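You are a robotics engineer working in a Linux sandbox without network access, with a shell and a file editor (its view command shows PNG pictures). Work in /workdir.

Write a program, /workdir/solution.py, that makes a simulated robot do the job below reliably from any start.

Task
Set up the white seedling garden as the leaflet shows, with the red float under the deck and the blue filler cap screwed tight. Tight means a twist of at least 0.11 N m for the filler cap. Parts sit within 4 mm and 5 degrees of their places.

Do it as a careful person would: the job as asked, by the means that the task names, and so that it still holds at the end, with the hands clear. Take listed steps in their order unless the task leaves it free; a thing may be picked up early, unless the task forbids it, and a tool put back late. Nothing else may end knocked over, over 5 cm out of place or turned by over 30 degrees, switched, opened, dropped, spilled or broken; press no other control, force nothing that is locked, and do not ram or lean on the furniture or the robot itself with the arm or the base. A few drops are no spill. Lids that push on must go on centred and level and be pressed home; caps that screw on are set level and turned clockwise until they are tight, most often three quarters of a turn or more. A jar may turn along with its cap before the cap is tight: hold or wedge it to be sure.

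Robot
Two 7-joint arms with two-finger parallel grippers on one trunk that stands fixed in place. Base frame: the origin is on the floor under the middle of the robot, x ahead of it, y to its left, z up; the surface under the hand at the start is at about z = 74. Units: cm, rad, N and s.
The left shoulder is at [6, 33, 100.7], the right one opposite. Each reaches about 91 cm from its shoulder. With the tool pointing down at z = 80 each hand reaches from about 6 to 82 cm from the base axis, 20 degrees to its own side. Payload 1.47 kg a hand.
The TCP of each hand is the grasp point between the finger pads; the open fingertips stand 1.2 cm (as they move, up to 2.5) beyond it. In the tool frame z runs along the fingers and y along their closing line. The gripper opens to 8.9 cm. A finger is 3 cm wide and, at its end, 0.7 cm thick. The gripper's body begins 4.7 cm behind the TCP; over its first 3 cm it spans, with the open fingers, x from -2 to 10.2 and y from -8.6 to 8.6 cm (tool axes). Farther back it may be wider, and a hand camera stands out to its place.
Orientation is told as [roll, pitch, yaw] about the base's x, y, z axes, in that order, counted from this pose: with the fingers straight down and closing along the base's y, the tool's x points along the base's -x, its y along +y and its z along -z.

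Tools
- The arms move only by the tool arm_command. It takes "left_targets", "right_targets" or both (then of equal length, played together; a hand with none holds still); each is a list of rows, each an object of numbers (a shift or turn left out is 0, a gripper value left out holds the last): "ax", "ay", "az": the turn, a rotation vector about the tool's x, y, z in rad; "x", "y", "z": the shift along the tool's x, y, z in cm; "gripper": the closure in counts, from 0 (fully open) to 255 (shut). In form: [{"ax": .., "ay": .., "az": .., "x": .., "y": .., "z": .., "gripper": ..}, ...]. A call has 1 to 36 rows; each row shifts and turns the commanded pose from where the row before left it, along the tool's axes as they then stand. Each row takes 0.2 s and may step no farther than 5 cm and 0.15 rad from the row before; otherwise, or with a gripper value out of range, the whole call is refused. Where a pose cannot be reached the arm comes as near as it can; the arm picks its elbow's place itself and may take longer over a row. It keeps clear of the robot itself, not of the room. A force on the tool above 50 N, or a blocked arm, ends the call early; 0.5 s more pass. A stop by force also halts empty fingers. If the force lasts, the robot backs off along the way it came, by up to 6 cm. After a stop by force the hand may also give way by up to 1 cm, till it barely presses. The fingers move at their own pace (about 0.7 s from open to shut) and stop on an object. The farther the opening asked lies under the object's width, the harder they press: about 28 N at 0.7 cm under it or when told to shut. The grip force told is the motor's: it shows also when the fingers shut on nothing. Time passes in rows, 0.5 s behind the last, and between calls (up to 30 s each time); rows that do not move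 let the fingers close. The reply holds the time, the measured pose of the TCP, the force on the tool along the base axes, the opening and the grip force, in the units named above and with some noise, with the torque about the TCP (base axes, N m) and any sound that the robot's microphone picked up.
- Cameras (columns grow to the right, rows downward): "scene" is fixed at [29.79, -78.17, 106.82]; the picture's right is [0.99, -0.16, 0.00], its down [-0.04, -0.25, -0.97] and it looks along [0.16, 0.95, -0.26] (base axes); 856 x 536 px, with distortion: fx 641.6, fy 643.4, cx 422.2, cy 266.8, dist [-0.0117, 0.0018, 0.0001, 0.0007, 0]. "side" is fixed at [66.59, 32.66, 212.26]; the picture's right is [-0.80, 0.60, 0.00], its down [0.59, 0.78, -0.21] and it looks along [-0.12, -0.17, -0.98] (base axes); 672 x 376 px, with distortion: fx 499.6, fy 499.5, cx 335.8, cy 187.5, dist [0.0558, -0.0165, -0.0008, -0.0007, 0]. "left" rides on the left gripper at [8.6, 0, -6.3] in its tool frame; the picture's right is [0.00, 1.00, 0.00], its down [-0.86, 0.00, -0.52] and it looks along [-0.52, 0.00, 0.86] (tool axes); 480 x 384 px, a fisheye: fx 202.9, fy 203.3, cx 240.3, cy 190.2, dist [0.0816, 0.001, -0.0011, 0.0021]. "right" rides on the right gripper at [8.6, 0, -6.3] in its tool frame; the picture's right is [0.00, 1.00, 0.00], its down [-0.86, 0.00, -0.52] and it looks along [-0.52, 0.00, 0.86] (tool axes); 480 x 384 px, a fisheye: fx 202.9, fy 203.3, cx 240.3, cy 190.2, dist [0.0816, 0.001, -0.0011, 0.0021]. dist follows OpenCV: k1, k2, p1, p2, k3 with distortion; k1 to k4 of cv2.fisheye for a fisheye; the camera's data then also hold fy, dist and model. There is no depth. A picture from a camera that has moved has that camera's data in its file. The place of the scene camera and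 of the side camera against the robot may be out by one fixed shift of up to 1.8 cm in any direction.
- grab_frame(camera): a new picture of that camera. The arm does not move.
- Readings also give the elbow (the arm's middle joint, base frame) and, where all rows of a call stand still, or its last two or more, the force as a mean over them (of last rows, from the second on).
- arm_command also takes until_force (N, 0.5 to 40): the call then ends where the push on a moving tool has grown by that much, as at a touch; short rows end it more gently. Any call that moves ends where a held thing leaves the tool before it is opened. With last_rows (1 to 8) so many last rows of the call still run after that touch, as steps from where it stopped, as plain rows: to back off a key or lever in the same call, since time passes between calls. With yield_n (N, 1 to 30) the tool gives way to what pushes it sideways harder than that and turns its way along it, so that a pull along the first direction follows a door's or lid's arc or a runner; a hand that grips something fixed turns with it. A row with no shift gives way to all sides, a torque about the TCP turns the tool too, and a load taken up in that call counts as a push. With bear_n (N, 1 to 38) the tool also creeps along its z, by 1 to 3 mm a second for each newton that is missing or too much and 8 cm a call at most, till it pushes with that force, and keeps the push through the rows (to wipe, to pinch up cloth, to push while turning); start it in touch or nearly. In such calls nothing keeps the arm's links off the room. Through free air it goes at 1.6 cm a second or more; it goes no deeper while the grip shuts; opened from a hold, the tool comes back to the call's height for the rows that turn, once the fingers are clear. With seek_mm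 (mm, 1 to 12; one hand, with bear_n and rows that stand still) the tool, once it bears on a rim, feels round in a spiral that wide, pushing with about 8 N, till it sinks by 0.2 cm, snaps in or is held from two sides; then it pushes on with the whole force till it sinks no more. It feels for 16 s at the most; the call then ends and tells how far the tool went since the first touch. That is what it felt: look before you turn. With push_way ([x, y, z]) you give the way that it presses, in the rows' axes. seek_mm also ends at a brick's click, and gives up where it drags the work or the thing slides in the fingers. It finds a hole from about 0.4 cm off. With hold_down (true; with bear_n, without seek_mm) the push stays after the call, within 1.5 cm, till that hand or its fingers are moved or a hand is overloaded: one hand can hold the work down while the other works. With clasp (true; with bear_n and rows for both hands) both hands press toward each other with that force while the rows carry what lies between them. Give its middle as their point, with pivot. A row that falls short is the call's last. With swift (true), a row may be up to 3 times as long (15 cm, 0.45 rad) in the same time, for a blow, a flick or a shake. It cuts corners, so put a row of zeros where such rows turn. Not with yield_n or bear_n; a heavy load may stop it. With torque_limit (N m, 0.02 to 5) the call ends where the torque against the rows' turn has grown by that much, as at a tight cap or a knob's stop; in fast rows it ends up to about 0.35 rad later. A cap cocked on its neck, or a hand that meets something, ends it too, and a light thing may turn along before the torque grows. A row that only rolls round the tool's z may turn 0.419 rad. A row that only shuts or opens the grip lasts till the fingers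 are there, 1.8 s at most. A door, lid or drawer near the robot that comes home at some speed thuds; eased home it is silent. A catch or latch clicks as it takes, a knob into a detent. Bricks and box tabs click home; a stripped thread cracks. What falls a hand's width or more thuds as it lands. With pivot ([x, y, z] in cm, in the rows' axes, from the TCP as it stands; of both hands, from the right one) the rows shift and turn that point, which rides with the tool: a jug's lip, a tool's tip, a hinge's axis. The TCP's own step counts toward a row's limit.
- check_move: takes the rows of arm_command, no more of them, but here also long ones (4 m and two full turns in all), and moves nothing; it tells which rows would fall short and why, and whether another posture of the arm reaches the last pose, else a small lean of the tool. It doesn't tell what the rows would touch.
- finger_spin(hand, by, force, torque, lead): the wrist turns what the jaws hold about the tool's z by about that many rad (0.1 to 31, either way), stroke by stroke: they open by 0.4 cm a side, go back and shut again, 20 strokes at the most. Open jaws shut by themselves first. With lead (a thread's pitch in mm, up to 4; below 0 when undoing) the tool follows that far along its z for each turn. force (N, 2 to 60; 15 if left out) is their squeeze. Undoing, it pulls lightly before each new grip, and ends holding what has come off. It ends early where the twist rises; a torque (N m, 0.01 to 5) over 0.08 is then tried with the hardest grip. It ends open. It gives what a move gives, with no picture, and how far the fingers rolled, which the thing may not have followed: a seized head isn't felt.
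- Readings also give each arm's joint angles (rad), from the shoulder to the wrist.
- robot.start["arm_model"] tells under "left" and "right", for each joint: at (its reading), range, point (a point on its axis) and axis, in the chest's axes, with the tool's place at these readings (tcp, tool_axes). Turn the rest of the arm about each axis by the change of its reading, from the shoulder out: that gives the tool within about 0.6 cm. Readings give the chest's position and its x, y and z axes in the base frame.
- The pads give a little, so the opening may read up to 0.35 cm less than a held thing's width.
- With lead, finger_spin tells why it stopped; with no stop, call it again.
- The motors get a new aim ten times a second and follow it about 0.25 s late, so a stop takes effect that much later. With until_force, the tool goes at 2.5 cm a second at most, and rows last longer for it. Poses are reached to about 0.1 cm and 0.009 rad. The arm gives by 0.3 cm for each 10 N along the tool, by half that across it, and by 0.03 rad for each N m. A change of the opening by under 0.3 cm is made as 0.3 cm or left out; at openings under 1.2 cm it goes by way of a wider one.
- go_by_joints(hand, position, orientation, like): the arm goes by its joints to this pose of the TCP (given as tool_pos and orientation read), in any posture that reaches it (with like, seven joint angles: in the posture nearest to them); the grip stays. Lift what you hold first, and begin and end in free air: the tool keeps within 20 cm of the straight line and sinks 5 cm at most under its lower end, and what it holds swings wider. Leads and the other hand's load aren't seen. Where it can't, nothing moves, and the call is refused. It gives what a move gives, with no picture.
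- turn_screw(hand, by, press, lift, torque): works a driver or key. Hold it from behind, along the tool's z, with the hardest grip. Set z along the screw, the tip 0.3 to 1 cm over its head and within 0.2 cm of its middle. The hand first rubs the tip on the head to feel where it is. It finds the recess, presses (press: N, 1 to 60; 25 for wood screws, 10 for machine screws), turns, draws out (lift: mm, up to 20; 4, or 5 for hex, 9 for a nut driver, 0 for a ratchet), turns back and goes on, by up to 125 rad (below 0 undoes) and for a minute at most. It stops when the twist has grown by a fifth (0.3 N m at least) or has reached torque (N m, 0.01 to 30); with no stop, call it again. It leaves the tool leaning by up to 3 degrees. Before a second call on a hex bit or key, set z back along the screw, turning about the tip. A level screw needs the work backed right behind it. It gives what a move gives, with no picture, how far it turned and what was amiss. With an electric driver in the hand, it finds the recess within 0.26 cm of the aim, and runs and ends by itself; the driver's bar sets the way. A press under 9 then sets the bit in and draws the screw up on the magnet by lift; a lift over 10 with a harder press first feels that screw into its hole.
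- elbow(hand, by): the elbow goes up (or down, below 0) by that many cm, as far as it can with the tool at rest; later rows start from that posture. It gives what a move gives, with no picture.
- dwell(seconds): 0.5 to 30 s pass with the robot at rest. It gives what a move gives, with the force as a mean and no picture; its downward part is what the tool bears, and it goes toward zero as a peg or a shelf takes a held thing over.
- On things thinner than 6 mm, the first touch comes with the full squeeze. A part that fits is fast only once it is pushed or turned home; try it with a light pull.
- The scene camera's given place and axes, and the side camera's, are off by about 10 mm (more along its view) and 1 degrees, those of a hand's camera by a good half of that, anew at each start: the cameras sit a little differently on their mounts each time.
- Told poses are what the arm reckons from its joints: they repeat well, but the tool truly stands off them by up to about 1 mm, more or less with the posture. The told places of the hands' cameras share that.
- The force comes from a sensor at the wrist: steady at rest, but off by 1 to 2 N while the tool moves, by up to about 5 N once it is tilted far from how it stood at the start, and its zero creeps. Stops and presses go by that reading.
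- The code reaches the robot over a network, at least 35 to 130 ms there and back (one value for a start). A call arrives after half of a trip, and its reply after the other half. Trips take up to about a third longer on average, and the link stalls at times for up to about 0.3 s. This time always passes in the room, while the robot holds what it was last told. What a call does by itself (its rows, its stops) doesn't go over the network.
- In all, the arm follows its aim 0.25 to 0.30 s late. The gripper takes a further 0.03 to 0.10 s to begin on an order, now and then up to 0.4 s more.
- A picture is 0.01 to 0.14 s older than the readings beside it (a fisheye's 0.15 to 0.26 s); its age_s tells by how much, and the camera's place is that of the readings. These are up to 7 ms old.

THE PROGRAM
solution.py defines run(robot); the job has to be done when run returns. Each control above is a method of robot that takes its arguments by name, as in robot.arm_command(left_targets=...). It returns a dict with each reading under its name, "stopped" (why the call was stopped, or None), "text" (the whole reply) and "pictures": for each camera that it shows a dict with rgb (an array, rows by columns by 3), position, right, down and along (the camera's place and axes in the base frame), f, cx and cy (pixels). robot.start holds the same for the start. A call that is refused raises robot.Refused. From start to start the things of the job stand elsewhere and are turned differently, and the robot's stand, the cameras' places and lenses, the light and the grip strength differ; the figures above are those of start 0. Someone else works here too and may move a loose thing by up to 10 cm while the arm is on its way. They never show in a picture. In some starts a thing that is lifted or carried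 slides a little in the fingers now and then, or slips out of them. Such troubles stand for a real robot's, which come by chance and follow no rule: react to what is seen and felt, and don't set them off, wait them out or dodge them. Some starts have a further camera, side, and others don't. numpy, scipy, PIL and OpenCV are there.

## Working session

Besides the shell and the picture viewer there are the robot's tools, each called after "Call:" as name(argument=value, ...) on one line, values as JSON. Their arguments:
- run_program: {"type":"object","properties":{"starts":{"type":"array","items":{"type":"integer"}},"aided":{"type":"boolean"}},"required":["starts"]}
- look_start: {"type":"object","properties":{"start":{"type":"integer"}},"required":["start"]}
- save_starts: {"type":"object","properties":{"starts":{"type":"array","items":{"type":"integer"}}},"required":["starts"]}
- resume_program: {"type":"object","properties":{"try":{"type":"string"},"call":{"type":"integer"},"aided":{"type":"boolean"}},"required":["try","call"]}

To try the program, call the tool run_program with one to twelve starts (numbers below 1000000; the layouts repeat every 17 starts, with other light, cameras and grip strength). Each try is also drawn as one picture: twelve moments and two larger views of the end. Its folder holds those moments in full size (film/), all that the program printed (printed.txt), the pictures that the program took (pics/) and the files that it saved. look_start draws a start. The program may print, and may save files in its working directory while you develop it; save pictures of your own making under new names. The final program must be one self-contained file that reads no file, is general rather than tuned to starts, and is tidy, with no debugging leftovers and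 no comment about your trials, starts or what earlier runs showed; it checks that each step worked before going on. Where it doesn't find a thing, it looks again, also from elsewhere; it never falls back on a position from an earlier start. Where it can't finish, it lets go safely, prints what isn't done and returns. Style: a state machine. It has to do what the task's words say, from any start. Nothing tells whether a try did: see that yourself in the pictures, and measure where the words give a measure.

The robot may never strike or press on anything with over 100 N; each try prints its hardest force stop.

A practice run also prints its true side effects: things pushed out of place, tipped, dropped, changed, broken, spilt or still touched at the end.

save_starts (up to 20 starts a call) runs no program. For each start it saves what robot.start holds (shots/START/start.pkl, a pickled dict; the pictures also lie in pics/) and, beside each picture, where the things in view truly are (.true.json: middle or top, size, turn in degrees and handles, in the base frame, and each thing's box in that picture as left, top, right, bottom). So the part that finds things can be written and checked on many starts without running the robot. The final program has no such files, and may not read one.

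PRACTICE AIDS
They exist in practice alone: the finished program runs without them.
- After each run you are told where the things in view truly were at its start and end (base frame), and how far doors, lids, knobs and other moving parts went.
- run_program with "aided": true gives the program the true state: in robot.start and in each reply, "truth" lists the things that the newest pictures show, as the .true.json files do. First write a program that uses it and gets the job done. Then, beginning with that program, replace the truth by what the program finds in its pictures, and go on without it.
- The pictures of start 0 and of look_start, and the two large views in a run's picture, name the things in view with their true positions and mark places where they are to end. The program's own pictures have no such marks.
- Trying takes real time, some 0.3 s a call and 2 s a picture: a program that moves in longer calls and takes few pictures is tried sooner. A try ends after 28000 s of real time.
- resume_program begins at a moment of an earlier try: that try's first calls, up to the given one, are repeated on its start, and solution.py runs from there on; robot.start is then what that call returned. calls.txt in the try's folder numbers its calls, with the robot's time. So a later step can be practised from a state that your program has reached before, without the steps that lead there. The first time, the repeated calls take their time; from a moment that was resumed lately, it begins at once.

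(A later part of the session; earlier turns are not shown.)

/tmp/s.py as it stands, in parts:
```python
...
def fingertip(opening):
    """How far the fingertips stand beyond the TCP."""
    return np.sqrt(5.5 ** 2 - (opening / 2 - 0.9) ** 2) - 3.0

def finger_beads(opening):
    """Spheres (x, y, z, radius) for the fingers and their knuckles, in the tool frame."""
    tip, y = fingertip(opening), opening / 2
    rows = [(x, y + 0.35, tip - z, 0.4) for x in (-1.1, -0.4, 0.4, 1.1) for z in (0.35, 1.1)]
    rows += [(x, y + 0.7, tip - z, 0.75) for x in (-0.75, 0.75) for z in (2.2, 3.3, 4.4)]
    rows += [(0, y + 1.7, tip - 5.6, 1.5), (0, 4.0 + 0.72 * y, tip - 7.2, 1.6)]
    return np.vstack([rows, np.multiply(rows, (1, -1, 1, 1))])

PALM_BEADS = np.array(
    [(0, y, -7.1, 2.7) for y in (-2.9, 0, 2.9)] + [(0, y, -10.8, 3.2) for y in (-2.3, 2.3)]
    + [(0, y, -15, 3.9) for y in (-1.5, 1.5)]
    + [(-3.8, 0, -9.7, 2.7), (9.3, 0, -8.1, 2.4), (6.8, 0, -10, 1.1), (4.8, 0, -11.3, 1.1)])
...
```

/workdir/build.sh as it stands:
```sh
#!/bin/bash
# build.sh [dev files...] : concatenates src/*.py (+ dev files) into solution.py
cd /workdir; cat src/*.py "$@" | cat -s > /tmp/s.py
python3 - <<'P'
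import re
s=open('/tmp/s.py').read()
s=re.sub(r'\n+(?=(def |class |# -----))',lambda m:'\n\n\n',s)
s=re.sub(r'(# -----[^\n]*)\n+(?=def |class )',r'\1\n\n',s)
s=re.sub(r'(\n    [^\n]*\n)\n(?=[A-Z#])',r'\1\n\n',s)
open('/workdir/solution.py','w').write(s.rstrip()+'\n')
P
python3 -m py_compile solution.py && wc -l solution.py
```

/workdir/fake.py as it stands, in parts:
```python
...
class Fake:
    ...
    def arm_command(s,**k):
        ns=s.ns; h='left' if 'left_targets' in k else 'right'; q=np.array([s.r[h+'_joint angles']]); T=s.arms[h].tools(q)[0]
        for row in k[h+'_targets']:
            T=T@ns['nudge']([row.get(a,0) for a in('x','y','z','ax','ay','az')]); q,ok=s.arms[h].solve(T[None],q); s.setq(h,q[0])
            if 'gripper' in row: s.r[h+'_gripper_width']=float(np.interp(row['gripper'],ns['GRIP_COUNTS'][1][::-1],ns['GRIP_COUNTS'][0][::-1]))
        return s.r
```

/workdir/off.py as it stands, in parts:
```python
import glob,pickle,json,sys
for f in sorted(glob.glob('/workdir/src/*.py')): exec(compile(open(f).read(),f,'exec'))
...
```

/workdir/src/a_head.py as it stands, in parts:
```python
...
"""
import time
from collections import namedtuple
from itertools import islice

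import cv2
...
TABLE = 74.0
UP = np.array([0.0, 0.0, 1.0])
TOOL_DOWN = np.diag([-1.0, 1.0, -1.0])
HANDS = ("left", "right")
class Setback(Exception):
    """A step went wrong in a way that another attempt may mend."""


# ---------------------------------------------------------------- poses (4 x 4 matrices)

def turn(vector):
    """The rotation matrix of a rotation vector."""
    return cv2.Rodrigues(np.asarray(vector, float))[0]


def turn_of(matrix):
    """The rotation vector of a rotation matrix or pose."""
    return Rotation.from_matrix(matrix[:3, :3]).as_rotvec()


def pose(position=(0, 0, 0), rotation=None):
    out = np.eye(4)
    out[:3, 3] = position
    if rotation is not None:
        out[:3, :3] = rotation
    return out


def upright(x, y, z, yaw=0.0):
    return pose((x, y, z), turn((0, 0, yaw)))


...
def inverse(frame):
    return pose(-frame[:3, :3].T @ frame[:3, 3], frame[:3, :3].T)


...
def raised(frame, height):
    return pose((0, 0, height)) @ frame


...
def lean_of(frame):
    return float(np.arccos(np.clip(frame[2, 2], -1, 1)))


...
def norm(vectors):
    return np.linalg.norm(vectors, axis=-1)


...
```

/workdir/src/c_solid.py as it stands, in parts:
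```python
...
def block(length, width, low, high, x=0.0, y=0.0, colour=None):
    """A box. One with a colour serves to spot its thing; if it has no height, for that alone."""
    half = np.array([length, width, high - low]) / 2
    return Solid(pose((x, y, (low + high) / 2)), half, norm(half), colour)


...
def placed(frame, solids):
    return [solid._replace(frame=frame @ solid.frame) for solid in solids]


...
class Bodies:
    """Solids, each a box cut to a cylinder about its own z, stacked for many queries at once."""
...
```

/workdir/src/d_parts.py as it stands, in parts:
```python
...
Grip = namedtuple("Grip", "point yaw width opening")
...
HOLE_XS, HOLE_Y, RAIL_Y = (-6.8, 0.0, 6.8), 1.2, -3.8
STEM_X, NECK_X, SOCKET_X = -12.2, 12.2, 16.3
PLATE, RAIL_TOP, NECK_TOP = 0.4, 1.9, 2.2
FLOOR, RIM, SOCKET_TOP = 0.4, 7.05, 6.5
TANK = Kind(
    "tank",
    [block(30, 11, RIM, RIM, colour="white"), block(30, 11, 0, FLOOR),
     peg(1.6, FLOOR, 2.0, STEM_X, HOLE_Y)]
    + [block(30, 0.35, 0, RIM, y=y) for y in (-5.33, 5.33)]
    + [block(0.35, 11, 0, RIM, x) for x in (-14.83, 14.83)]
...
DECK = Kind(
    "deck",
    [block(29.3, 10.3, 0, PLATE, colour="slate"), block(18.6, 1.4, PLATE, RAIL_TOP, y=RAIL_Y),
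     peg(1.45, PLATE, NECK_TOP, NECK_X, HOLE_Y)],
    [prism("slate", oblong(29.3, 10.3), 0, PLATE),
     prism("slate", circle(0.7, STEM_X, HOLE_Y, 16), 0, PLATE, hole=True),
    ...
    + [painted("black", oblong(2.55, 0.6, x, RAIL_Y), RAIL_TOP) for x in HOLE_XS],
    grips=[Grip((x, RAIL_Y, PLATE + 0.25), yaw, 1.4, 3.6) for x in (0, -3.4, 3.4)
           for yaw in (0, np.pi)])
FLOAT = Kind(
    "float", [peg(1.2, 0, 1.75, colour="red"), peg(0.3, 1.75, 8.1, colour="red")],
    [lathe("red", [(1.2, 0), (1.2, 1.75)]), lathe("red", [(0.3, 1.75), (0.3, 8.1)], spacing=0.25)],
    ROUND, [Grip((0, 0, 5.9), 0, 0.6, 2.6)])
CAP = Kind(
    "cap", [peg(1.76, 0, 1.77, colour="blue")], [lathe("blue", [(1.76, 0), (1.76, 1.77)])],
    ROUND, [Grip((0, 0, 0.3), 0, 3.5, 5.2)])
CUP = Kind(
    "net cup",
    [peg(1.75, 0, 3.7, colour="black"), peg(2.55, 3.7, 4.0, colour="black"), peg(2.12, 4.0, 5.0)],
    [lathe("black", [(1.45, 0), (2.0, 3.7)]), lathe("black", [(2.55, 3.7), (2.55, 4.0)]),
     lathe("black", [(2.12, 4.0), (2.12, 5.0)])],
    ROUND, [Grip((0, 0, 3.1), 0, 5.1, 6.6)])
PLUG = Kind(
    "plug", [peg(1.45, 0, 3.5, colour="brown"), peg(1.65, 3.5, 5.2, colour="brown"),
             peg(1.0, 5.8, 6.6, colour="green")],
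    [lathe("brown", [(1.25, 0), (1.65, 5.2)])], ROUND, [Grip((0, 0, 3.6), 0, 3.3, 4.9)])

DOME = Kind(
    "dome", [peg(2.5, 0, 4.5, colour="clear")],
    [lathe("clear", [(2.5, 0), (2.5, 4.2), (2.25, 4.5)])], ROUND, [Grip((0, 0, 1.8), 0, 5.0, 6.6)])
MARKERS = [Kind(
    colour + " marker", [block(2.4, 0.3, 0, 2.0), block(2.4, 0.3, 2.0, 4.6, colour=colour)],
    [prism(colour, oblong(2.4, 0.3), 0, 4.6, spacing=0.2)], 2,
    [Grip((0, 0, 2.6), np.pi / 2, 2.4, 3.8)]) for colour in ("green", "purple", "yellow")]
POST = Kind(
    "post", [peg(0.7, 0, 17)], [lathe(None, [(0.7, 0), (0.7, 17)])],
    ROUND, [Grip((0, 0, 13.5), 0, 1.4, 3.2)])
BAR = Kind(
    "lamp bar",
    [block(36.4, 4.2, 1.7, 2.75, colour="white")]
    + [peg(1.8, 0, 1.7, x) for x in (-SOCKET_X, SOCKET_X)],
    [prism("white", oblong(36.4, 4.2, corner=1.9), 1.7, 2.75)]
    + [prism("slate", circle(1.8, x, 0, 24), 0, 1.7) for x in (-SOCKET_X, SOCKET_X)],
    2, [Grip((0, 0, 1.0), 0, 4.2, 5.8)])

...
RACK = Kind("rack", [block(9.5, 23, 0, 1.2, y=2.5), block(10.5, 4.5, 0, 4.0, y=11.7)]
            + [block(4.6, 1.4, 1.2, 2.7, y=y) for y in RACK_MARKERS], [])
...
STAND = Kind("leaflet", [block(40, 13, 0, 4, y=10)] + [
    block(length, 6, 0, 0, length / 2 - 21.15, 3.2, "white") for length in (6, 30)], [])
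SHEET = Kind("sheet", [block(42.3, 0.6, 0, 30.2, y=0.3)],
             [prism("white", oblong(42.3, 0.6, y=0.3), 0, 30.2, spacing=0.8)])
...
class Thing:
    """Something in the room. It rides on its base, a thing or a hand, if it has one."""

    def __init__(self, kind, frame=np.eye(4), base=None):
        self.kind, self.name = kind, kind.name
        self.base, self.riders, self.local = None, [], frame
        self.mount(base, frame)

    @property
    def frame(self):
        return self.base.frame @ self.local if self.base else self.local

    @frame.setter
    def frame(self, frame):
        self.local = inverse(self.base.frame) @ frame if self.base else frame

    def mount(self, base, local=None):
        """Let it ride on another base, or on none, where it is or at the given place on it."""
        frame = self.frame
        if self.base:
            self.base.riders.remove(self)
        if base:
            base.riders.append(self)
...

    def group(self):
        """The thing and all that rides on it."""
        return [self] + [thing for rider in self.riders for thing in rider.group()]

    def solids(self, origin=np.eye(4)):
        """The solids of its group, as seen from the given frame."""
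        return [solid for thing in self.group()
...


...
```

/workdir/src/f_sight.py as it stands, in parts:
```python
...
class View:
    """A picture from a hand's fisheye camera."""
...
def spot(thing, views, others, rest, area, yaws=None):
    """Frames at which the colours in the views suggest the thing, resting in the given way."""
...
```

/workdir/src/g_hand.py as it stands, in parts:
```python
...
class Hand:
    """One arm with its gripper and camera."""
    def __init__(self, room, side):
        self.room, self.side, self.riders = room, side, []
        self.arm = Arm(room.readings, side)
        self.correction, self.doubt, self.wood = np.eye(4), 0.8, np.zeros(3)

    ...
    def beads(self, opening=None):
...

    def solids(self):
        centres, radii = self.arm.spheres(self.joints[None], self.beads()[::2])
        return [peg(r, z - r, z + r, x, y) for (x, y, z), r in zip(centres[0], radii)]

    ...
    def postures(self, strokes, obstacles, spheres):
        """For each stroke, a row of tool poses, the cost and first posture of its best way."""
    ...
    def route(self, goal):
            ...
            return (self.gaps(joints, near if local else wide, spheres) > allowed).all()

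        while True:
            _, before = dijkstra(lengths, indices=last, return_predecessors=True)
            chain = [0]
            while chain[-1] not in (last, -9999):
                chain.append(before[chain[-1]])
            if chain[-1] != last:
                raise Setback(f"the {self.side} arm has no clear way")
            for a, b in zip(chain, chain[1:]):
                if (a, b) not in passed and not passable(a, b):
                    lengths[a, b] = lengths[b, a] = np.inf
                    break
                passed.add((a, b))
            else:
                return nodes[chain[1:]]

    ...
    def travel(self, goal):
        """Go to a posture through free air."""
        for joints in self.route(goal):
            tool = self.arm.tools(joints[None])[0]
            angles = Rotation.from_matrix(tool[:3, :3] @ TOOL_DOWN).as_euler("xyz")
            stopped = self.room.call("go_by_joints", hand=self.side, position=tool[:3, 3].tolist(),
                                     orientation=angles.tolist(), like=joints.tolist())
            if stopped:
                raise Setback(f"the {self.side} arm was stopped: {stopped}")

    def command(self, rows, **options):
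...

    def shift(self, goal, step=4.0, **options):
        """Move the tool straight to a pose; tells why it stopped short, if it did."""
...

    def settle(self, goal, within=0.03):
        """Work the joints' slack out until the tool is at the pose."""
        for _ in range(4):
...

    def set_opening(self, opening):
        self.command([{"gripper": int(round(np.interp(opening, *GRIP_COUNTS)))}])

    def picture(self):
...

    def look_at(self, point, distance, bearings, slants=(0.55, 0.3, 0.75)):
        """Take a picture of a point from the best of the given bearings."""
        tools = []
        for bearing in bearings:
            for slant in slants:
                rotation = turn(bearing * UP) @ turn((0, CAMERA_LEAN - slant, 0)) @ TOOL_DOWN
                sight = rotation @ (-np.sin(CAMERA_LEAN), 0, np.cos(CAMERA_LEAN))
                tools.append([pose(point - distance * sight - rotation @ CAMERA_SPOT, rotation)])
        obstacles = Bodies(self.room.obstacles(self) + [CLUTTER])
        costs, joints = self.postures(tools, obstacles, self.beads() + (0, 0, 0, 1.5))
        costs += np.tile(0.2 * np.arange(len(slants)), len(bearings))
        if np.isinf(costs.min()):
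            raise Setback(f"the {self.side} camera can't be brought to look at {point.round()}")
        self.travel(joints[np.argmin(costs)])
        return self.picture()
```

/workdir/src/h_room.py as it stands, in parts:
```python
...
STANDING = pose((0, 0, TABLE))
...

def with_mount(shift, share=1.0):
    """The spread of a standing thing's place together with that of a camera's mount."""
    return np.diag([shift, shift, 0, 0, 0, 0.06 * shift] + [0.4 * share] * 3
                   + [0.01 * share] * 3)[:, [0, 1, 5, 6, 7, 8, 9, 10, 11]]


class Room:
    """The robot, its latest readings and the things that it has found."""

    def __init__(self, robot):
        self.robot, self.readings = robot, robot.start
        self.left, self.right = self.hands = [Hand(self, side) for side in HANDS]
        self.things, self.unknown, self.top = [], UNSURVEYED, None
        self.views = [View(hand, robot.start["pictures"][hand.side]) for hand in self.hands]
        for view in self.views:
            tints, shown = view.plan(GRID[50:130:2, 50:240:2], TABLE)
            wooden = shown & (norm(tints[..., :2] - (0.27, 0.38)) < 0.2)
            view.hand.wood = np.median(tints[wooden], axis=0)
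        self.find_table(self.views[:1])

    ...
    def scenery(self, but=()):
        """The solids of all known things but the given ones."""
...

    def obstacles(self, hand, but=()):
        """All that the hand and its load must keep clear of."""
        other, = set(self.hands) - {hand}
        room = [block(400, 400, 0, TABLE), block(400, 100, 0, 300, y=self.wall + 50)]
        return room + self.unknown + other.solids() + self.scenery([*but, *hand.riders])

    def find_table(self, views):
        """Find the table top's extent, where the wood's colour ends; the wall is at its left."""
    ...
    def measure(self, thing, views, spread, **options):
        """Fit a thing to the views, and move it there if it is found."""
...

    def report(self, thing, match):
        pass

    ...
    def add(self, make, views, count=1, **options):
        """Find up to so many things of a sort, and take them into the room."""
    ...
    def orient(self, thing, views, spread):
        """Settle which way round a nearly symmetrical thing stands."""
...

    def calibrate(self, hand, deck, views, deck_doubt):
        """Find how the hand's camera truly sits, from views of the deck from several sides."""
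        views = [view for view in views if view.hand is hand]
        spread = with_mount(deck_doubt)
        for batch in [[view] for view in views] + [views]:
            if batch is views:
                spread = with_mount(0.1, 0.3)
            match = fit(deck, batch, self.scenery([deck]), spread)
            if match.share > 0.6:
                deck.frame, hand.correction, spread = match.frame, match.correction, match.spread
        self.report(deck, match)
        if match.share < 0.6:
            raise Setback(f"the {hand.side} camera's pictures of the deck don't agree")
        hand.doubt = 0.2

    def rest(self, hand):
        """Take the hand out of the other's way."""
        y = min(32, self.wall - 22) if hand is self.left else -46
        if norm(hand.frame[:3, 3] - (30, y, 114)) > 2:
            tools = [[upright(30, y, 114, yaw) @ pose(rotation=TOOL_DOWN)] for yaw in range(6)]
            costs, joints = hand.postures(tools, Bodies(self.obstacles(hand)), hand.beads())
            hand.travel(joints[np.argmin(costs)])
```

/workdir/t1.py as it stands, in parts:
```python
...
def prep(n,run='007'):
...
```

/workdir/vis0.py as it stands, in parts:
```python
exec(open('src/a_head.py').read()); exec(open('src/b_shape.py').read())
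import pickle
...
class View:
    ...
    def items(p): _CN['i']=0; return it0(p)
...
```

```bash
cd /workdir && cat > src/i_plan.py <<'E'

# ---------------------------------------------------------------- the leaflet's steps

# A part goes to its seat on the part of an earlier step, its base. It comes in from lead above
# the seat. It is pressed home with push, or let go at drop above the seat if fingers don't fit.
Step = namedtuple("Step", "name kind base seat lead push drop", defaults=(0, 0))
PLACES = ("at the float's end", "in the middle", "at the cap's end")

STAGES = [
    [Step("float", FLOAT, "tank", (STEM_X, HOLE_Y, FLOOR), 1.7)],
    [Step("deck", DECK, "tank", (0, 0, RIM - PLATE), 2.0, push=6)],
    [Step("filler cap", CAP, "deck", (NECK_X, HOLE_Y, 0.8), 1.5)],
    [Step(f"net cup {place}", CUP, "deck", (x, HOLE_Y, PLATE - 3.7), 3.7, drop=0.8)
     for place, x in zip(PLACES, HOLE_XS)],
    [Step(f"plug {place}", PLUG, f"net cup {place}", (0, 0, 0.3), 4.7, drop=0.8) for place in PLACES],
    [Step(f"dome {place}", DOME, f"net cup {place}", (0, 0, 4.0), 3.0, push=6) for place in PLACES],
    [Step(kind.name, kind, "deck", (x, RAIL_Y, PLATE), 1.5, push=6) for kind, x in zip(MARKERS, HOLE_XS)],
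    [Step(f"post {place}", POST, "tank", (x, 0, 2.0), 4.5, push=8)
     for place, x in zip(PLACES[::2], (-SOCKET_X, SOCKET_X))],
    [Step("lamp bar", BAR, "tank", (0, 0, 17.5), 1.5, push=8)]]


# ---------------------------------------------------------------- choosing a grip

# A tool that is tilted about its closing line reaches farther; above zero the camera is on top.
TILTS = (0.0, 0.15, -0.15, 0.3, -0.3, 0.45, -0.45, 0.6, 0.78)
PICK_RISE, RELEASE_ROOM = 10.0, 0.8

# hold is the tool's pose in the part's frame.
Plan = namedtuple("Plan", "cost hand grip hold")
# A straight way down to a part, or a seat, at frame; joints is the posture at its top.
Way = namedtuple("Way", "cost frame joints")


def hold_of(grip, tilt):
    """The tool's pose in the part's frame, with the fingers' lowest corner at the grip's depth."""
    heading = turn(grip.yaw * UP)
    rotation = heading @ turn((0, tilt, 0)) @ TOOL_DOWN
    tip = grip.point + heading @ (-0.85 * np.sin(tilt), 0, 1.5 * abs(np.sin(tilt)))
    return pose(tip - fingertip(grip.width) * rotation[:, 2], rotation)


def best_way(hand, kind, frame, hold, rise, openings, obstacles):
    """The best of the turns in which the hand can come down to a part of the kind at frame."""
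    frames = [frame @ upright(0, 0, 0, 2 * np.pi * k / kind.places) for k in range(kind.places)]
    strokes = [[raised(frame @ hold, share * rise) for share in (1, 0.6, 0.3, 0)] for frame in frames]
    spheres = np.vstack([PALM_BEADS] + [finger_beads(opening) for opening in openings])
    costs, joints = hand.postures(strokes, Bodies(obstacles), spheres)
    best = np.argmin(costs)
    return Way(costs[best], frames[best], joints[best])


def way_to_part(plan, part, obstacles):
    return best_way(plan.hand, part.kind, part.frame, plan.hold, PICK_RISE,
                    (plan.grip.opening, plan.grip.width), obstacles)


def way_to_seat(plan, step, seat, obstacles):
    rise = max(step.lead + 3, TABLE + RIM + 3 - seat[2, 3])
    return best_way(plan.hand, step.kind, raised(seat, step.drop), plan.hold, rise - step.drop,
                    (plan.grip.width + RELEASE_ROOM,), obstacles)


def plan_for(room, part, step, seat):
    """The hand and hold that serve best both to take the part and to seat it, or None."""
    obstacles, best = room.obstacles(but=[part]), Plan(np.inf, None, None, None)
    for tilt in TILTS:
        for hand in room.hands:
            for grip in part.kind.grips:
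                plan = Plan(3 * abs(tilt) + 0.1 * abs(grip.point[0]), hand, grip, hold_of(grip, tilt))
                if plan.cost + 0.5 < best.cost:
                    plan = plan._replace(cost=plan.cost + way_to_part(plan, part, obstacles).cost)
                if plan.cost + 0.5 < best.cost:
                    plan = plan._replace(cost=plan.cost + way_to_seat(plan, step, seat, obstacles).cost)
                    best = min(best, plan, key=lambda plan: plan.cost)
    return best if best.hand else None
E
cat > src/j_job.py <<'E'

# ---------------------------------------------------------------- the state machine

TOUCH = 4.0


def standing(doubt):
    """The spread of a thing that stands where it is thought to, give or take the doubt."""
    return np.array([doubt, doubt, 0.08, 0.003, 0.003, 0.06 * doubt])


class Job:
    """Each state is a method that returns the next state."""

    def __init__(self, robot):
        self.room = Room(robot)
        self.placed, self.setbacks = {}, 0
        self.step = self.part = self.plan = None

    def run(self, state):
        while state:
            try:
                state = state()
            except (Setback, self.room.robot.Refused) as trouble:
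                print(f"Setback: {trouble}")
                state = None

    @property
    def hand(self):
        return self.plan.hand

    def seat_of(self, step):
        return self.placed[step.base].frame @ pose(step.seat)

    def survey(self):
        room = self.room
        views = room.views
        for hand, y in ((room.right, -22), (room.left, 24)):
            views += room.look_round(hand, (58, y, TABLE), 44, (0, hand.arm.sign * np.pi / 2, np.pi))
            room.rest(hand)
        deck = Thing(DECK)
        deck.frame = spot(deck, views, [], STANDING, room.top)[0][0]
        room.orient(deck, views[2:3], with_mount(1.0))
        room.things.append(deck)
        room.calibrate(room.right, deck, views, 1.0)
        room.calibrate(room.left, deck, views, 0.1)
        room.find_table([view for view in views if view.hand is room.left])
        room.add(lambda: Thing(BAR), views)
        tank, = room.add(lambda: Thing(TANK), views)
        room.orient(tank, views, standing(0.3))
        room.add(loaded_rack, views)
        behind = (tank.frame[0, 3] + 5, room.top[0, 1] - 10), room.top[1]
        room.add(leaflet, views, 2, area=behind, yaws=np.arange(-1.8, -1.3, 0.05))
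        room.unknown, self.placed["tank"] = [], tank
        for hand in room.hands:
            close = room.look_round(hand, deck.frame[:3, 3], 22, np.arange(4) * np.pi / 2)
            room.calibrate(hand, deck, close, 0.1, 0.3)
            views += close
            room.rest(hand)
        for kind, count in ((FLOAT, 1), (CAP, 1), (CUP, 3), (PLUG, 3), (DOME, 3)):
            room.add(lambda: Thing(kind), views, count, area=room.top + (2, -2))
        return self.choose

    def choose(self):
        """Take up the next open step, with the part that has farthest to go."""
        stages = ([step for step in stage if step.name not in self.placed] for stage in STAGES)
        steps = next(filter(None, stages), None)
        if not steps:
            return None
        pairs = [(step, part) for step in steps for part in self.room.things
                 if part.kind is step.kind and part not in self.placed.values()]
        pairs.sort(key=lambda pair: -norm((self.seat_of(pair[0]) - pair[1].frame)[:3, 3]))
        for self.step, self.part in pairs:
            self.plan = plan_for(self.room, self.part, self.step, self.seat_of(self.step))
            if self.plan:
                return self.approach
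        raise Setback(f"no way to take the {steps[0].kind.name}")

    def approach(self):
        """Bring the open hand over the part, and see whether it is still there."""
        room, hand, part = self.room, self.hand, self.part
        room.rest(hand.other)
        way = way_to_part(self.plan, part, room.obstacles(hand, [part]))
        if np.isinf(way.cost):
            raise Setback(f"no way to the {part.name}")
        part.frame = way.frame
        hand.set_opening(self.plan.grip.opening)
        hand.travel(way.joints)
        self.views = [hand.picture()]
        if not room.refit(part, self.views, 0.5):
            raise Setback(f"the {part.name} isn't where it was")
        return self.grasp

    def grasp(self):
        room, hand, part = self.room, self.hand, self.part
        _, _, grip, hold = self.plan
        hand.shift(raised(part.frame @ hold, 7))
        if hand.shift(part.frame @ hold, until_force=5):
            raise Setback(f"the hand met something on its way to the {part.name}")
        room.refit(part, self.views + [hand.picture()], 0.1)
        hand.settle(part.frame @ hold)
        hand.set_opening(max(grip.width - 0.8, 0))
        if abs(hand.opening - grip.width + 0.1) > 0.4:
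            raise Setback(f"the fingers didn't close on the {part.name}")
        part.mount(hand)
        part.local = pose((0, -carry(part.local, grip.point)[1], 0)) @ part.local
        hand.shift(raised(hand.frame, PICK_RISE), step=2.5)
        return self.carry

    def carry(self):
        """Bring the part over its seat."""
        room, hand, part, step = self.room, self.hand, self.part, self.step
        way = way_to_seat(self.plan, step, self.seat_of(step), room.obstacles(hand))
        if np.isinf(way.cost):
            raise Setback(f"no way to the seat of the {step.name}")
        self.turned = inverse(raised(self.seat_of(step), step.drop)) @ way.frame
        hand.travel(way.joints)
        return self.aim

    def goal(self, height=0.0):
        """The tool's pose that holds the part so high over its seat."""
        seat = self.seat_of(self.step) @ pose(rotation=self.turned[:3, :3])
        return raised(seat, height) @ inverse(self.part.local)

    def aim(self):
        """Measure the seat, and the part in the fingers, and line them up."""
        room, hand, part, step = self.room, self.hand, self.part, self.step
        views = []
        for doubt in (0.5, 0.1):
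            views.append(hand.picture())
            if not room.measure(part, views[-1:], np.array([0.1, 0.03, 0.1, 0.003, 0.02, 0.003]), pivot=hand.frame):
                raise Setback(f"the {part.name} isn't in the hand")
            if not room.refit(self.placed[step.base], views, doubt):
                raise Setback("the tank isn't where it was")
            hand.settle(self.goal(step.lead + 0.6))
        return self.seat

    def seat(self):
        hand, part, step = self.hand, self.part, self.step
        hand.shift(self.goal(step.drop or -1.0), step=0.2, until_force=TOUCH)
        if step.push:
            hand.press(step.push)
        return self.tighten if step.kind is CAP else self.release

    def tighten(self):
        return self.release

    def release(self):
        hand, part, step = self.hand, self.part, self.step
        hand.set_opening(self.plan.grip.width + RELEASE_ROOM)
        part.mount(self.placed[step.base])
        part.frame = raised(part.frame, -step.drop)
        hand.shift(raised(hand.frame, 7), step=2)
        return self.check

    def check(self):
        room, hand, part, step = self.room, self.hand, self.part, self.step
        views = [hand.picture()]
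        room.refit(self.placed[step.base], views, 0.1)
        room.measure(part, views, np.array([0.15, 0.15, 0.2, 0.02, 0.02, 0.02]))
        self.placed[step.name] = part
        return self.choose


def run(robot):
    job = Job(robot)
    job.run(job.survey)
E
python3 - <<'E'
p='src/h_room.py'; s=open(p).read()
s=s.replace('''    def obstacles(self, hand, but=()):
        """All that the hand and its load must keep clear of."""
        other, = set(self.hands) - {hand}
        room = [block(400, 400, 0, TABLE), block(400, 100, 0, 300, y=self.wall + 50)]
        return room + self.unknown + other.solids() + self.scenery([*but, *hand.riders])
''','''    def obstacles(self, hand=None, but=()):
        """All that a hand and its load must keep clear of; the other arm if the hand is given."""
        room = [block(400, 400, 0, TABLE), block(400, 100, 0, 300, y=self.wall + 50), *self.unknown]
        if hand:
            room, but = room + hand.other.solids(), [*but, *hand.riders]
        return room + self.scenery(but)
''')
s=s.replace('''    def report(self''','''    def refit(self, thing, views, doubt):
        """Measure where a thing is: first with all that it stands on, then by itself."""
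        root = thing.root()
        found = self.measure(root, views, standing(doubt), pivot=pose(root.frame[:3, 3]))
        if found and (thing is not root or thing.riders):
            found = self.measure(thing, views, standing(0.1), alone=True)
        return found

    def look_round(self, hand, point, distance, bearings):
        """Pictures of a point from each of the bearings that the hand can take."""
        views = []
        for bearing in bearings:
            with suppress(Unreachable):
                views.append(hand.look_at(np.array(point), distance, bearing + np.array([0, -0.3, 0.3])))
        return views

    def report(self''')
s=s.replace("def calibrate(self, hand, deck, views, deck_doubt):","def calibrate(self, hand, deck, views, deck_doubt, mount_doubt=1.0):").replace("        spread = with_mount(deck_doubt)\n","        spread = with_mount(deck_doubt, mount_doubt)\n")
s=s.replace('''def with_mount(''','''def standing(doubt):
    """The spread of a thing that stands where it is thought to, give or take the doubt."""
    return np.array([doubt, doubt, 0.08, 0.003, 0.003, 0.06 * doubt])


def with_mount(''')
open(p,'w').write(s)
p='src/j_job.py'; s=open(p).read()
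a=s.index('def standing'); b=s.index('class Job'); s=s[:a]+s[b:]
open(p,'w').write(s)
p='src/a_head.py'; s=open(p).read()
s=s.replace("import time\nfrom collections import namedtuple\n","from collections import namedtuple\nfrom contextlib import suppress\n")
s=s.replace('''may mend."""
''','''may mend."""


class Unreachable(Setback):
    """An arm has no clear posture or way for a move; it hasn't moved."""
''')
open(p,'w').write(s)
p='src/g_hand.py'; s=open(p).read()
s=s.replace('raise Setback(f"the {self.side} arm has no clear way")','raise Unreachable(f"the {self.side} arm has no clear way")').replace('raise Setback(f"the {self.side} camera can','raise Unreachable(f"the {self.side} camera can')
s=s.replace('''    @property
    def frame(self):
        rotation''','''    @property
    def other(self):
        return self.room.hands[self.side == "left"]

    @property
    def frame(self):
        rotation''')
s=s.replace('''    def set_opening(''','''    def press(self, force, **options):
        """Push straight down with a force."""
        down = (-UP @ self.frame[:3, :3]).tolist()
        return self.command([{"z": 0.0}] * 4, bear_n=force, push_way=down, **options)

    def set_opening(''')
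open(p,'w').write(s)
p='src/d_parts.py'; s=open(p).read()
s=s.replace('''    def group(self):''','''    def root(self):
        return self.base.root() if isinstance(self.base, Thing) else self

    def group(self):''')
s=s.replace("[Grip((0, 0, 3.6), 0, 3.3, 4.9)]","[Grip((0, 0, 4.2), 0, 3.3, 4.9)]")
open(p,'w').write(s)
E
sed -i 's/^import glob,pickle,json,sys/import glob,pickle,json,sys,time/' off.py
cat > dev/log.py <<'E'
import pickle, os, traceback, time, io, base64, zlib
np.set_printoptions(precision=2, suppress=True, linewidth=200)
LOG, SNAPS, DEV = [], {}, {'job': None, 'stop': None}
_trace = open('trace.txt', 'w')
def note(*a): print(*a, file=_trace, flush=True)
def six(f): return np.r_[f[:3, 3], np.degrees(turn_of(f))]
KINDS = {k.name: k for k in [TANK, DECK, FLOAT, CAP, CUP, PLUG, DOME, POST, BAR, RACK, STAND, SHEET] + MARKERS}
def room_state(room):
    ix = lambda b: None if b is None else b.side if isinstance(b, Hand) else room.things.index(b) if b in room.things else None
    return dict(things=[(t.name, ix(t.base), t.local if ix(t.base) is not None else t.frame) for t in room.things], top=room.top,
                hands=[(h.correction, h.doubt, h.wood) for h in room.hands])
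def set_room(room, s):
    room.things = [Thing(KINDS[n]) for n, _, _ in s['things']]; room.top = s['top']; room.unknown = []
    for h, (h.correction, h.doubt, h.wood) in zip(room.hands, s['hands']): h.riders = []
    for t, (_, b, local) in zip(room.things, s['things']):
        t.mount(None if b is None else getattr(room, b) if isinstance(b, str) else room.things[b], local)
def plain(r): return {k: v for k, v in r.items() if k not in ('pictures', 'text')}
def snapshot(job):
    ix = lambda t: job.room.things.index(t) if t in job.room.things else None
    o = {k: v for k, v in vars(job).items() if k not in ('room', 'placed', 'step', 'part', 'plan', 'views') and not callable(v)}
    return dict(room=room_state(job.room), placed={k: ix(t) for k, t in job.placed.items()}, step=job.step and job.step.name, part=ix(job.part),
                plan=job.plan and (job.plan.hand.side, tuple(job.plan.grip), job.plan.hold), other=pickle.loads(pickle.dumps(o)), start=DEV['start'], readings=plain(job.room.readings))
def restore(robot, s):
    DEV['start'] = s['start']
    room = Room.__new__(Room); room.robot, room.readings = robot, s['start']
    room.left, room.right = room.hands = [Hand(room, side) for side in HANDS]
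    room.readings = {**s['readings'], 'stopped': None}; room.views = []; set_room(room, s['room'])
    _room = Room.__new__, Room.__init__
    job = Job.__new__(Job); globals()['Room'], keep = (lambda r: room), Room
    Job.__init__(job, robot); globals()['Room'] = keep
    vars(job).update(s['other']); job.placed = {k: room.things[i] for k, i in s['placed'].items()}
    job.step = next((t for st in STAGES for t in st if t.name == s['step']), None); job.part = None if s['part'] is None else room.things[s['part']]
    job.plan = s['plan'] and Plan(0, getattr(room, s['plan'][0]), Grip(*s['plan'][1]), s['plan'][2]); job.views = []
    return job
class Counted:
    def __init__(s, robot): s.r, s.n, s.start, s.Refused = robot, 0, robot.start, robot.Refused
    def __getattr__(s, name):
        def f(**a):
            s.n += 1
            return getattr(s.r, name)(**a)
        return f
_view_init = View.__init__
def _logged(self, hand, picture):
    _view_init(self, hand, picture)
    self.number = len(LOG)
    LOG.append((hand.side, plain(hand.room.readings), dict(picture), room_state(hand.room)))
    note(f'  pic {self.number}')
View.__init__ = _logged
_call = Room.call
def _told(self, control, **a):
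    t = self.readings['time_s']; s = _call(self, control, **a); r = self.readings
    side = a.get('hand') or ('left' if 'left_targets' in a else 'right')
    if control == 'go_by_joints':
        note(f"  go {side} {np.array(a['position'])} q {np.array(r[side+'_joint angles'])} dq {np.abs(np.array(r[side+'_joint angles'])-a['like']).max():.2f} dp {norm(np.array(r[side+'_tool_pos'])-a['position']):.2f} w {r[side+'_gripper_width']} {r['time_s']-t:.1f}s {s or ''}")
    elif control != 'dwell':
        o = {k: v for k, v in a.items() if not k.endswith('targets') and k not in ('push_way', 'pivot')}
        note(f"  {control[:3]} {o or ''} {r[side+'_tool_pos']} F {r[side+'_wrist_force']} T {r[side+'_torque']} w {r[side+'_gripper_width']} g {r[side+'_grip_force']} el {np.array(r[side+'_elbow'])[1]} {r['time_s']-t:.1f}s {s or ''}".replace(', ', ','))
    extra = [(k, v) for k, v in r.items() if k not in ('pictures', 'text', 'stopped', 'time_s', 'truth') and not k.startswith(('left_', 'right_', 'chest'))]
    if extra: note('     !', extra)
    if DEV.get('text'): note(r['text'])
    return s
Room.call = _told
_fit = fit
def fit(thing, views, others, spread, pivot=None, alone=False):
    m = _fit(thing, views, others, spread, pivot, alone)
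    if DEV['job'] and DEV.get('state') not in ('survey', 'search'):
        p = thing.frame if pivot is None else pivot
        d = inverse(p) @ m.frame @ inverse(thing.frame) @ p
        note(f"    fit {thing.name} {m.share:.2f} {m.count:.0f} d {six(d)}")
    return m
def _report(self, thing, m):
    if DEV.get('state') in ('survey', 'search'): note(f"    found {thing.name} {m.share:.2f} {six(m.frame)}")
Room.report = _report
def dump():
    pickle.dump(LOG, open('log.pkl', 'wb')); pickle.dump(SNAPS, open('snaps.pkl', 'wb'))
def traced(name):
    inner = getattr(Job, name)
    def state(job):
        n = job.room.robot.n + DEV.get('offset', 0); DEV['state'] = name
        if DEV['stop'] and DEV['stop'](job, name): return None
        SNAPS[n, name] = snapshot(job)
        o = f"[{n}] {name.upper()} t={job.room.readings['time_s']:.0f}"
        if name == 'approach': o += f" {job.step.name} {job.part.frame[:2,3]} {job.hand.side} cost {job.plan.cost:.1f} tilt {lean_of(job.plan.hold @ pose(rotation=TOOL_DOWN)):.2f}"
        if name in ('release', 'tighten', 'choose') and job.part is not None and job.step.base in job.placed: o += f" off {six(inverse(job.seat_of(job.step)) @ job.part.frame)}"
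        note(o)
        return inner(job)
    state.__name__ = name
    setattr(Job, name, state)
for _n in 'survey choose approach grasp carry aim seat tighten release check search recover inspect give_up set_aside'.split():
    if hasattr(Job, _n): traced(_n)
RESUME = None
def run(robot):
    robot = Counted(robot); t0 = time.process_time()
    try:
        if RESUME:
            (DEV['offset'], name), s = pickle.loads(zlib.decompress(base64.b64decode(RESUME))); job = restore(robot, s)
        else:
            DEV['start'] = plain(robot.start); job = Job(robot); name = 'survey'
        DEV['job'] = job
        job.run(getattr(job, name))
    except Exception:
        traceback.print_exc()
    note('cpu', time.process_time() - t0)
    dump()
E
cat > resume.py <<'E'
"""resume.py RUN CALL [STATE] -> dev/resume.py holding that snapshot"""
import sys,pickle,zlib,base64,glob
S=pickle.load(open(glob.glob(f'runs/{sys.argv[1]}*')[0]+'/snaps.pkl','rb'))
k=[k for k in S if k[0]==int(sys.argv[2]) and (len(sys.argv)<4 or k[1]==sys.argv[3])][0]
open('dev/resume.py','w').write(f"RESUME = {base64.b64encode(zlib.compress(pickle.dumps((k,S[k]))))!r}\n"); print(k)
E
cat > t4.py <<'E'
# offline: plan every step on a logged survey
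from t1 import *
def full(n):
    room,V=prep(n)
    room.add(lambda:Thing(BAR),V); tank,=room.add(lambda:Thing(TANK),V); room.orient(tank,V,standing(.3)); room.add(loaded_rack,V)
    room.add(leaflet,V,2,area=((tank.frame[0,3]+5,room.top[0,1]-10),room.top[1]),yaws=np.arange(-1.8,-1.3,.05)); room.unknown=[]
    for kind,c in ((FLOAT,1),(CAP,1),(CUP,3),(PLUG,3),(DOME,3)): room.add(lambda:Thing(kind),V,c,area=room.top+(2,-2))
    return room,V,tank
if __name__=='__main__':
  for n in map(int,sys.argv[1:]):
    room,V,tank=full(n); job=Job.__new__(Job); job.room=room; job.placed={'tank':tank}; o=f'{n}:'; t0=time.time()
    while True:
        try:
            if not job.choose(): break
            p=job.plan; t=np.arcsin(p.hold[2,0]); o+=f" {job.step.name[:3]}{p.hand.side[0].upper()}{t*100:+.0f}/{p.cost:.1f}"
        except Setback as e:
            o+=f' [{e}]'
            if job.step.name in job.placed: break
        job.part.mount(job.placed[job.step.base],pose(job.step.seat)); job.placed[job.step.name]=job.part
    print(o,round(time.time()-t0),flush=True)
E
(python3 t4.py 51 52 53 54 55 56 > o1.txt 2>&1 & python3 t4.py 57 58 59 60 61 62 > o2.txt 2>&1; wait); cat o1.txt o2.txt
```

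```text
51: floL+0/0.2 decL-15/1.6 filL+45/2.6 netL+0/0.7 netL+0/0.7 netL+0/0.8 pluL+0/0.6 pluL+0/0.6 pluR+0/0.8 domL+0/0.3 domL+0/0.1 domL+0/0.2 yelR+0/0.3 purR+0/0.7 greR+0/0.7 posR+15/1.1 posR+0/0.2 lamL+0/0.3 11
52: floR+0/0.3 decL+15/1.5 filR+0/1.2 netR+0/1.0 netL+15/1.6 netL+15/1.1 pluL+45/1.9 pluR+0/0.8 pluR+0/0.8 domR+30/1.8 domR+15/0.8 domR+0/0.3 greR+0/0.8 purR+0/0.6 yelR+0/0.2 posR+15/0.7 posR+0/0.2 [no way to take the lamp bar] 12
53: floR+15/1.3 decR-15/1.6 filR+0/1.3 netR+45/2.2 netL+30/2.0 netR+15/1.3 pluR+15/1.3 pluL-45/1.9 pluL+30/1.3 domL+45/2.3 domL+30/1.8 domL+30/1.1 greR+0/0.9 purR+0/0.7 yelR+0/0.3 posR+30/1.3 posR+0/0.2 lamR+15/1.5 14
54: floL+15/0.6 decL+15/1.6 [no way to take the cap] netR+15/1.4 netR+0/1.0 netL+15/1.1 pluR+30/1.6 pluL+30/1.4 pluL+15/0.9 domL+30/1.7 domL+30/1.2 domL+30/1.1 greR+0/0.9 purR+0/0.7 yelR+0/0.3 posR+45/1.6 posR+0/0.2 lamR+0/1.5 10
55: floL+0/0.1 decL-15/1.5 filR+0/1.2 netL+0/1.0 netL+0/0.7 netL+0/0.7 pluL+0/0.9 pluL+0/0.6 pluL+0/0.6 domL+0/0.5 domL+0/0.7 domL+15/0.6 greR+0/0.6 purR+0/0.7 yelL+0/0.3 posR+45/1.7 posR+0/0.3 [no way to take the lamp bar] 11
56: floL+0/0.2 decL+15/1.5 filR+0/1.2 netR+0/1.2 netL+15/1.1 netL+0/0.7 pluL+30/1.5 pluL+15/1.0 pluL+0/0.6 domL+45/1.5 domL+15/0.6 domL+0/0.2 greR+0/0.9 purR+0/0.7 yelR+0/0.3 posR+45/1.6 posR+0/0.3 lamR+15/1.4 10
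57: floL+15/0.6 decL+15/1.6 filR+15/1.8 netL+45/2.0 netL+30/1.6 netL+15/1.1 pluL+30/1.8 pluL+30/1.3 pluL+15/0.9 domL+30/1.5 domL+30/1.1 domL+15/0.7 greL+30/1.7 purR-30/1.5 yelR+15/0.8 posR+78/3.3 posR+15/0.9 [no way to take the lamp bar] 17
58: floR+0/0.9 decL-15/1.5 filL+15/2.0 netR+0/0.9 netL+0/0.7 netL+0/0.7 pluL+0/0.8 pluL+15/0.9 pluR+0/0.8 domL+0/0.5 domL+0/0.5 domL+0/0.3 greR+0/0.7 purR+0/0.6 yelR+0/0.2 posR+0/0.2 posR+0/0.2 [no way to take the lamp bar] 10
59: floR+15/0.8 decL+15/1.5 filR+0/1.2 netL+30/1.7 netR+0/0.9 netL+0/0.8 pluL+30/1.5 pluR+0/0.9 pluL+0/0.8 domL+30/1.2 domL+45/1.5 domL+15/0.6 greR+0/0.9 purR+0/0.7 yelR+0/0.3 posR+30/1.2 posR+0/0.2 [no way to take the lamp bar] 7
60: floL+0/0.2 decL-15/1.5 filR+0/1.4 netL+15/1.2 netR+0/0.9 netL+0/0.7 pluL+15/1.1 pluR+0/0.8 pluR+0/0.8 domL+15/0.9 domL+0/0.2 domL+0/0.1 greR+0/0.8 purR+0/0.6 yelR+0/0.2 posR+0/0.5 posR+0/0.2 [no way to take the lamp bar] 10
61: floR+0/0.3 decL+15/1.5 filR+0/1.4 netR+15/1.5 netR+0/0.9 netL+0/0.9 pluL+45/1.9 pluR+0/0.8 pluL+0/0.9 domR+30/1.3 domL+15/1.3 domL+0/0.4 greR+0/0.6 purR+0/0.6 yelR+0/0.2 posR+15/0.7 posR+0/0.2 lamR+0/0.3 10
62: floL+15/0.6 decL-15/1.5 filR+15/1.6 netL+15/1.4 netL+0/1.0 netL+0/0.7 pluL+15/1.1 pluL+15/0.9 pluL+0/0.6 domL+15/0.9 domL+0/0.7 domL+0/0.2 greR+30/1.4 purR-15/1.0 yelR+0/0.3 posR+60/2.4 posR+15/0.7 [no way to take the lamp bar] 12
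```

```bash
cd /workdir && python3 - <<'E'
p='src/d_parts.py'; s=open(p).read()
s=s.replace("2, [Grip((0, 0, 1.0), 0, 4.2, 5.8)])","2, [Grip((x, 0, 1.5), 0, 4.2, 5.2) for x in (0, -3.4, 3.4)])")
s=s.replace("Grip((x, RAIL_Y, PLATE + 0.25)","Grip((x, RAIL_Y, PLATE + 0.35)")
open(p,'w').write(s)
p='src/g_hand.py'; s=open(p).read()
s=s.replace('''    def solids(self):
        centres, radii = self.arm.spheres(self.joints[None], self.beads()[::2])''','''    def solids(self, joints):
        centres, radii = self.arm.spheres(joints[None], self.beads()[::2])''')
s=s.replace('''        self.correction, self.doubt''','''        self.home = self.joints
        self.correction, self.doubt''')
open(p,'w').write(s)
p='src/h_room.py'; s=open(p).read()
s=s.replace('''    def obstacles(self, hand=None, but=()):
        """All that a hand and its load must keep clear of; the other arm if the hand is given."""
        room = [block(400, 400, 0, TABLE), block(400, 100, 0, 300, y=self.wall + 50), *self.unknown]
        if hand:
            room, but = room + hand.other.solids(), [*but, *hand.riders]
        return room + self.scenery(but)
''','''    def obstacles(self, hand, but=(), later=False):
        """All that a hand and its load must keep clear of, now or once the other is at rest."""
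        room = [block(400, 400, 0, TABLE), block(400, 100, 0, 300, y=self.wall + 50), *self.unknown]
        other = hand.other.solids(hand.other.home if later else hand.other.joints)
        return room + other + self.scenery([*but, *hand.riders])
''')
s=s.replace('''            hand.travel(joints[np.argmin(costs)])
''','''            hand.travel(joints[np.argmin(costs)])
        hand.home = hand.joints
''')
open(p,'w').write(s)
p='src/i_plan.py'; s=open(p).read()
s=s.replace('''    obstacles, best = room.obstacles(but=[part]), Plan(np.inf, None, None, None)
    for tilt in TILTS:
        for hand in room.hands:
            for grip in part.kind.grips:
                plan = Plan(3 * abs(tilt) + 0.1 * abs(grip.point[0]), hand, grip, hold_of(grip, tilt))
''','''    best = Plan(np.inf, None, None, None)
    for tilt in TILTS:
        for hand in room.hands:
            obstacles = room.obstacles(hand, [part], later=True)
            crossing = max(0, -hand.arm.sign * part.frame[1, 3]) / 20
            for grip in part.kind.grips:
                cost = 3 * abs(tilt) + 0.1 * abs(grip.point[0]) + crossing
                plan = Plan(cost, hand, grip, hold_of(grip, tilt))
''')
open(p,'w').write(s)
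p='dev/log.py'; s=open(p).read()
s=s.replace("(h.correction, h.doubt, h.wood)","(h.correction, h.doubt, h.wood, h.home)")
open(p,'w').write(s)
p='t4.py'; s=open(p).read()
s=s.replace("    room,V=prep(n)\n","    room,V=prep(n)\n    room.right.home=np.array(V[-1].rd['right_joint angles']); room.left.home=room.left.postures([[upright(30,min(32,room.wall-22),114,y)@pose(rotation=TOOL_DOWN)] for y in range(6)],Bodies([block(400,100,0,300,y=room.wall+50)]),room.left.beads()); room.left.home=room.left.home[1][np.argmin(room.left.home[0])]\n")
open(p,'w').write(s)
E
./build.sh dev/log.py; (python3 t4.py 52 54 57 > o1.txt 2>&1 & python3 t4.py 58 59 60 > o2.txt 2>&1; wait); cat o1.txt o2.txt
```

```text
1460 solution.py
52: floR+0/0.3 decR+0/1.1 filR+0/1.2 netL+45/2.1 netL+15/1.6 netL+15/1.1 pluL+45/1.9 pluR+0/1.2 pluL+15/1.0 domL+45/1.8 domL+15/1.4 domL+0/0.8 greR+0/0.8 purR+0/0.6 yelR+0/0.2 posR+15/0.7 posR+0/0.2 lamR+0/0.8 18
54: floR+30/1.4 decR+0/1.1 [no way to take the cap] netL-45/2.0 netL+30/1.6 netL+15/1.1 pluL+30/1.8 pluL+30/1.4 pluL+15/0.9 domL+30/1.7 domL+30/1.2 domL+30/1.1 greR+0/0.9 purR+0/0.7 yelR+0/0.3 posR+45/1.6 posR+0/0.2 lamR+0/0.8 19
57: floL+15/1.3 decL+0/1.3 filR+15/1.8 netL+45/2.0 netL+30/1.6 netL+15/1.1 pluL+30/1.8 pluL+30/1.3 pluL+15/0.9 domL+30/1.5 domL+30/1.1 domL+15/0.7 greR+45/2.0 purR-30/1.5 yelR+15/0.8 posR+78/3.3 posR+15/0.9 [no way to take the lamp bar] 21
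58: floR+0/0.9 decL+0/1.6 filR-30/2.3 netL-45/2.2 netL+0/0.7 netL+0/0.7 pluL+0/0.8 pluL+15/0.9 pluL+0/1.0 domL+0/0.5 domL+0/0.5 domL+0/0.3 greR+0/0.7 purR+0/0.6 yelR+0/0.2 posR+0/0.2 posR+0/0.2 [no way to take the lamp bar] 12
59: floR+15/0.8 decR+0/1.1 filR+0/1.2 netL+30/1.7 netL+15/1.2 netL+0/0.8 pluL+30/1.5 pluL+15/1.1 pluL+0/0.8 domL+30/1.2 domL+45/1.5 domL+15/0.6 greR+0/0.9 purR+0/0.7 yelR+0/0.3 posR+30/1.2 posR+0/0.2 [no way to take the lamp bar] 16
60: floR+0/1.1 decR+0/1.1 filR+0/1.4 netL+15/1.2 netL-15/1.4 netL+0/0.7 pluL+15/1.1 pluL+0/1.2 pluL+0/0.8 domL+15/0.9 domL+0/0.2 domL+0/0.1 greR+0/0.8 purR+0/0.6 yelR+0/0.2 posR+0/0.5 posR+0/0.2 lamR+0/0.7 13
```

Call:
run_program(starts=[60])

```text
start 60: the program ran to its end; ended at 138 s after 98 calls; force stops 0; side effects: garden deck is still touched; picture: runs/008_start60/film.png
truly, at the start (base frame, cm): garden tank middle [56.8, -7.5, 77.5], turned -93.0 degrees; level float middle [30.8, -29.3, 78.1], turned 46.0 degrees; garden deck middle [34.5, -10.0, 75.1], turned -90.0 degrees; net cup middle [28.7, 16.0, 76.5], turned -47.0 degrees; seedling plug middle [32.5, 23.6, 76.6], turned -145.0 degrees; clear dome middle [47.9, 22.6, 76.3], turned -111.0 degrees; kale marker middle [49.0, -37.7, 77.5], turned -90.0 degrees; net cup middle [45.5, 14.0, 76.5], turned -90.0 degrees; seedling plug middle [37.1, 14.1, 76.6], turned -168.0 degrees; clear dome middle [47.8, 39.3, 76.3], turned -32.0 degrees; basil marker middle [54.0, -37.8, 77.5], turned -90.0 degrees; net cup middle [73.6, 33.3, 76.5], turned -16.0 degrees; seedling plug middle [55.4, 36.3, 76.6], turned -73.0 degrees; clear dome middle [58.0, 17.2, 76.3], turned 90.0 degrees; chard marker middle [44.0, -37.7, 77.5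], turned -90.0 degrees; lamp post middle [60.6, -35.1, 83.5], turned -90.0 degrees
truly, at the end (base frame, cm): garden tank middle [56.8, -7.5, 77.5], turned -93.0 degrees; level float middle [58.6, 4.5, 78.7], turned 103.0 degrees; garden deck middle [57.0, -7.6, 86.8], turned -92.0 degrees; net cup middle [28.7, 16.0, 76.5], turned -47.0 degrees; seedling plug middle [32.5, 23.6, 76.6], turned -145.0 degrees; clear dome middle [47.9, 22.6, 76.3], turned -111.0 degrees; kale marker middle [49.0, -37.7, 77.5], turned -90.0 degrees; net cup middle [45.5, 14.0, 76.5], turned -90.0 degrees; seedling plug middle [37.1, 14.1, 76.6], turned -168.0 degrees; clear dome middle [47.8, 39.3, 76.3], turned -32.0 degrees; basil marker middle [54.0, -37.8, 77.5], turned -90.0 degrees; net cup middle [73.6, 33.3, 76.5], turned -16.0 degrees; seedling plug middle [55.4, 36.3, 76.6], turned -73.0 degrees; clear dome middle [58.0, 17.2, 76.3], turned 90.0 degrees; chard marker middle [44.0, -37.7, 77.5], turned -90.0 degrees; lamp post middle [60.6, -35.1, 83.5], turned -90.0 degrees
Setback: the tank isn't where it was
```

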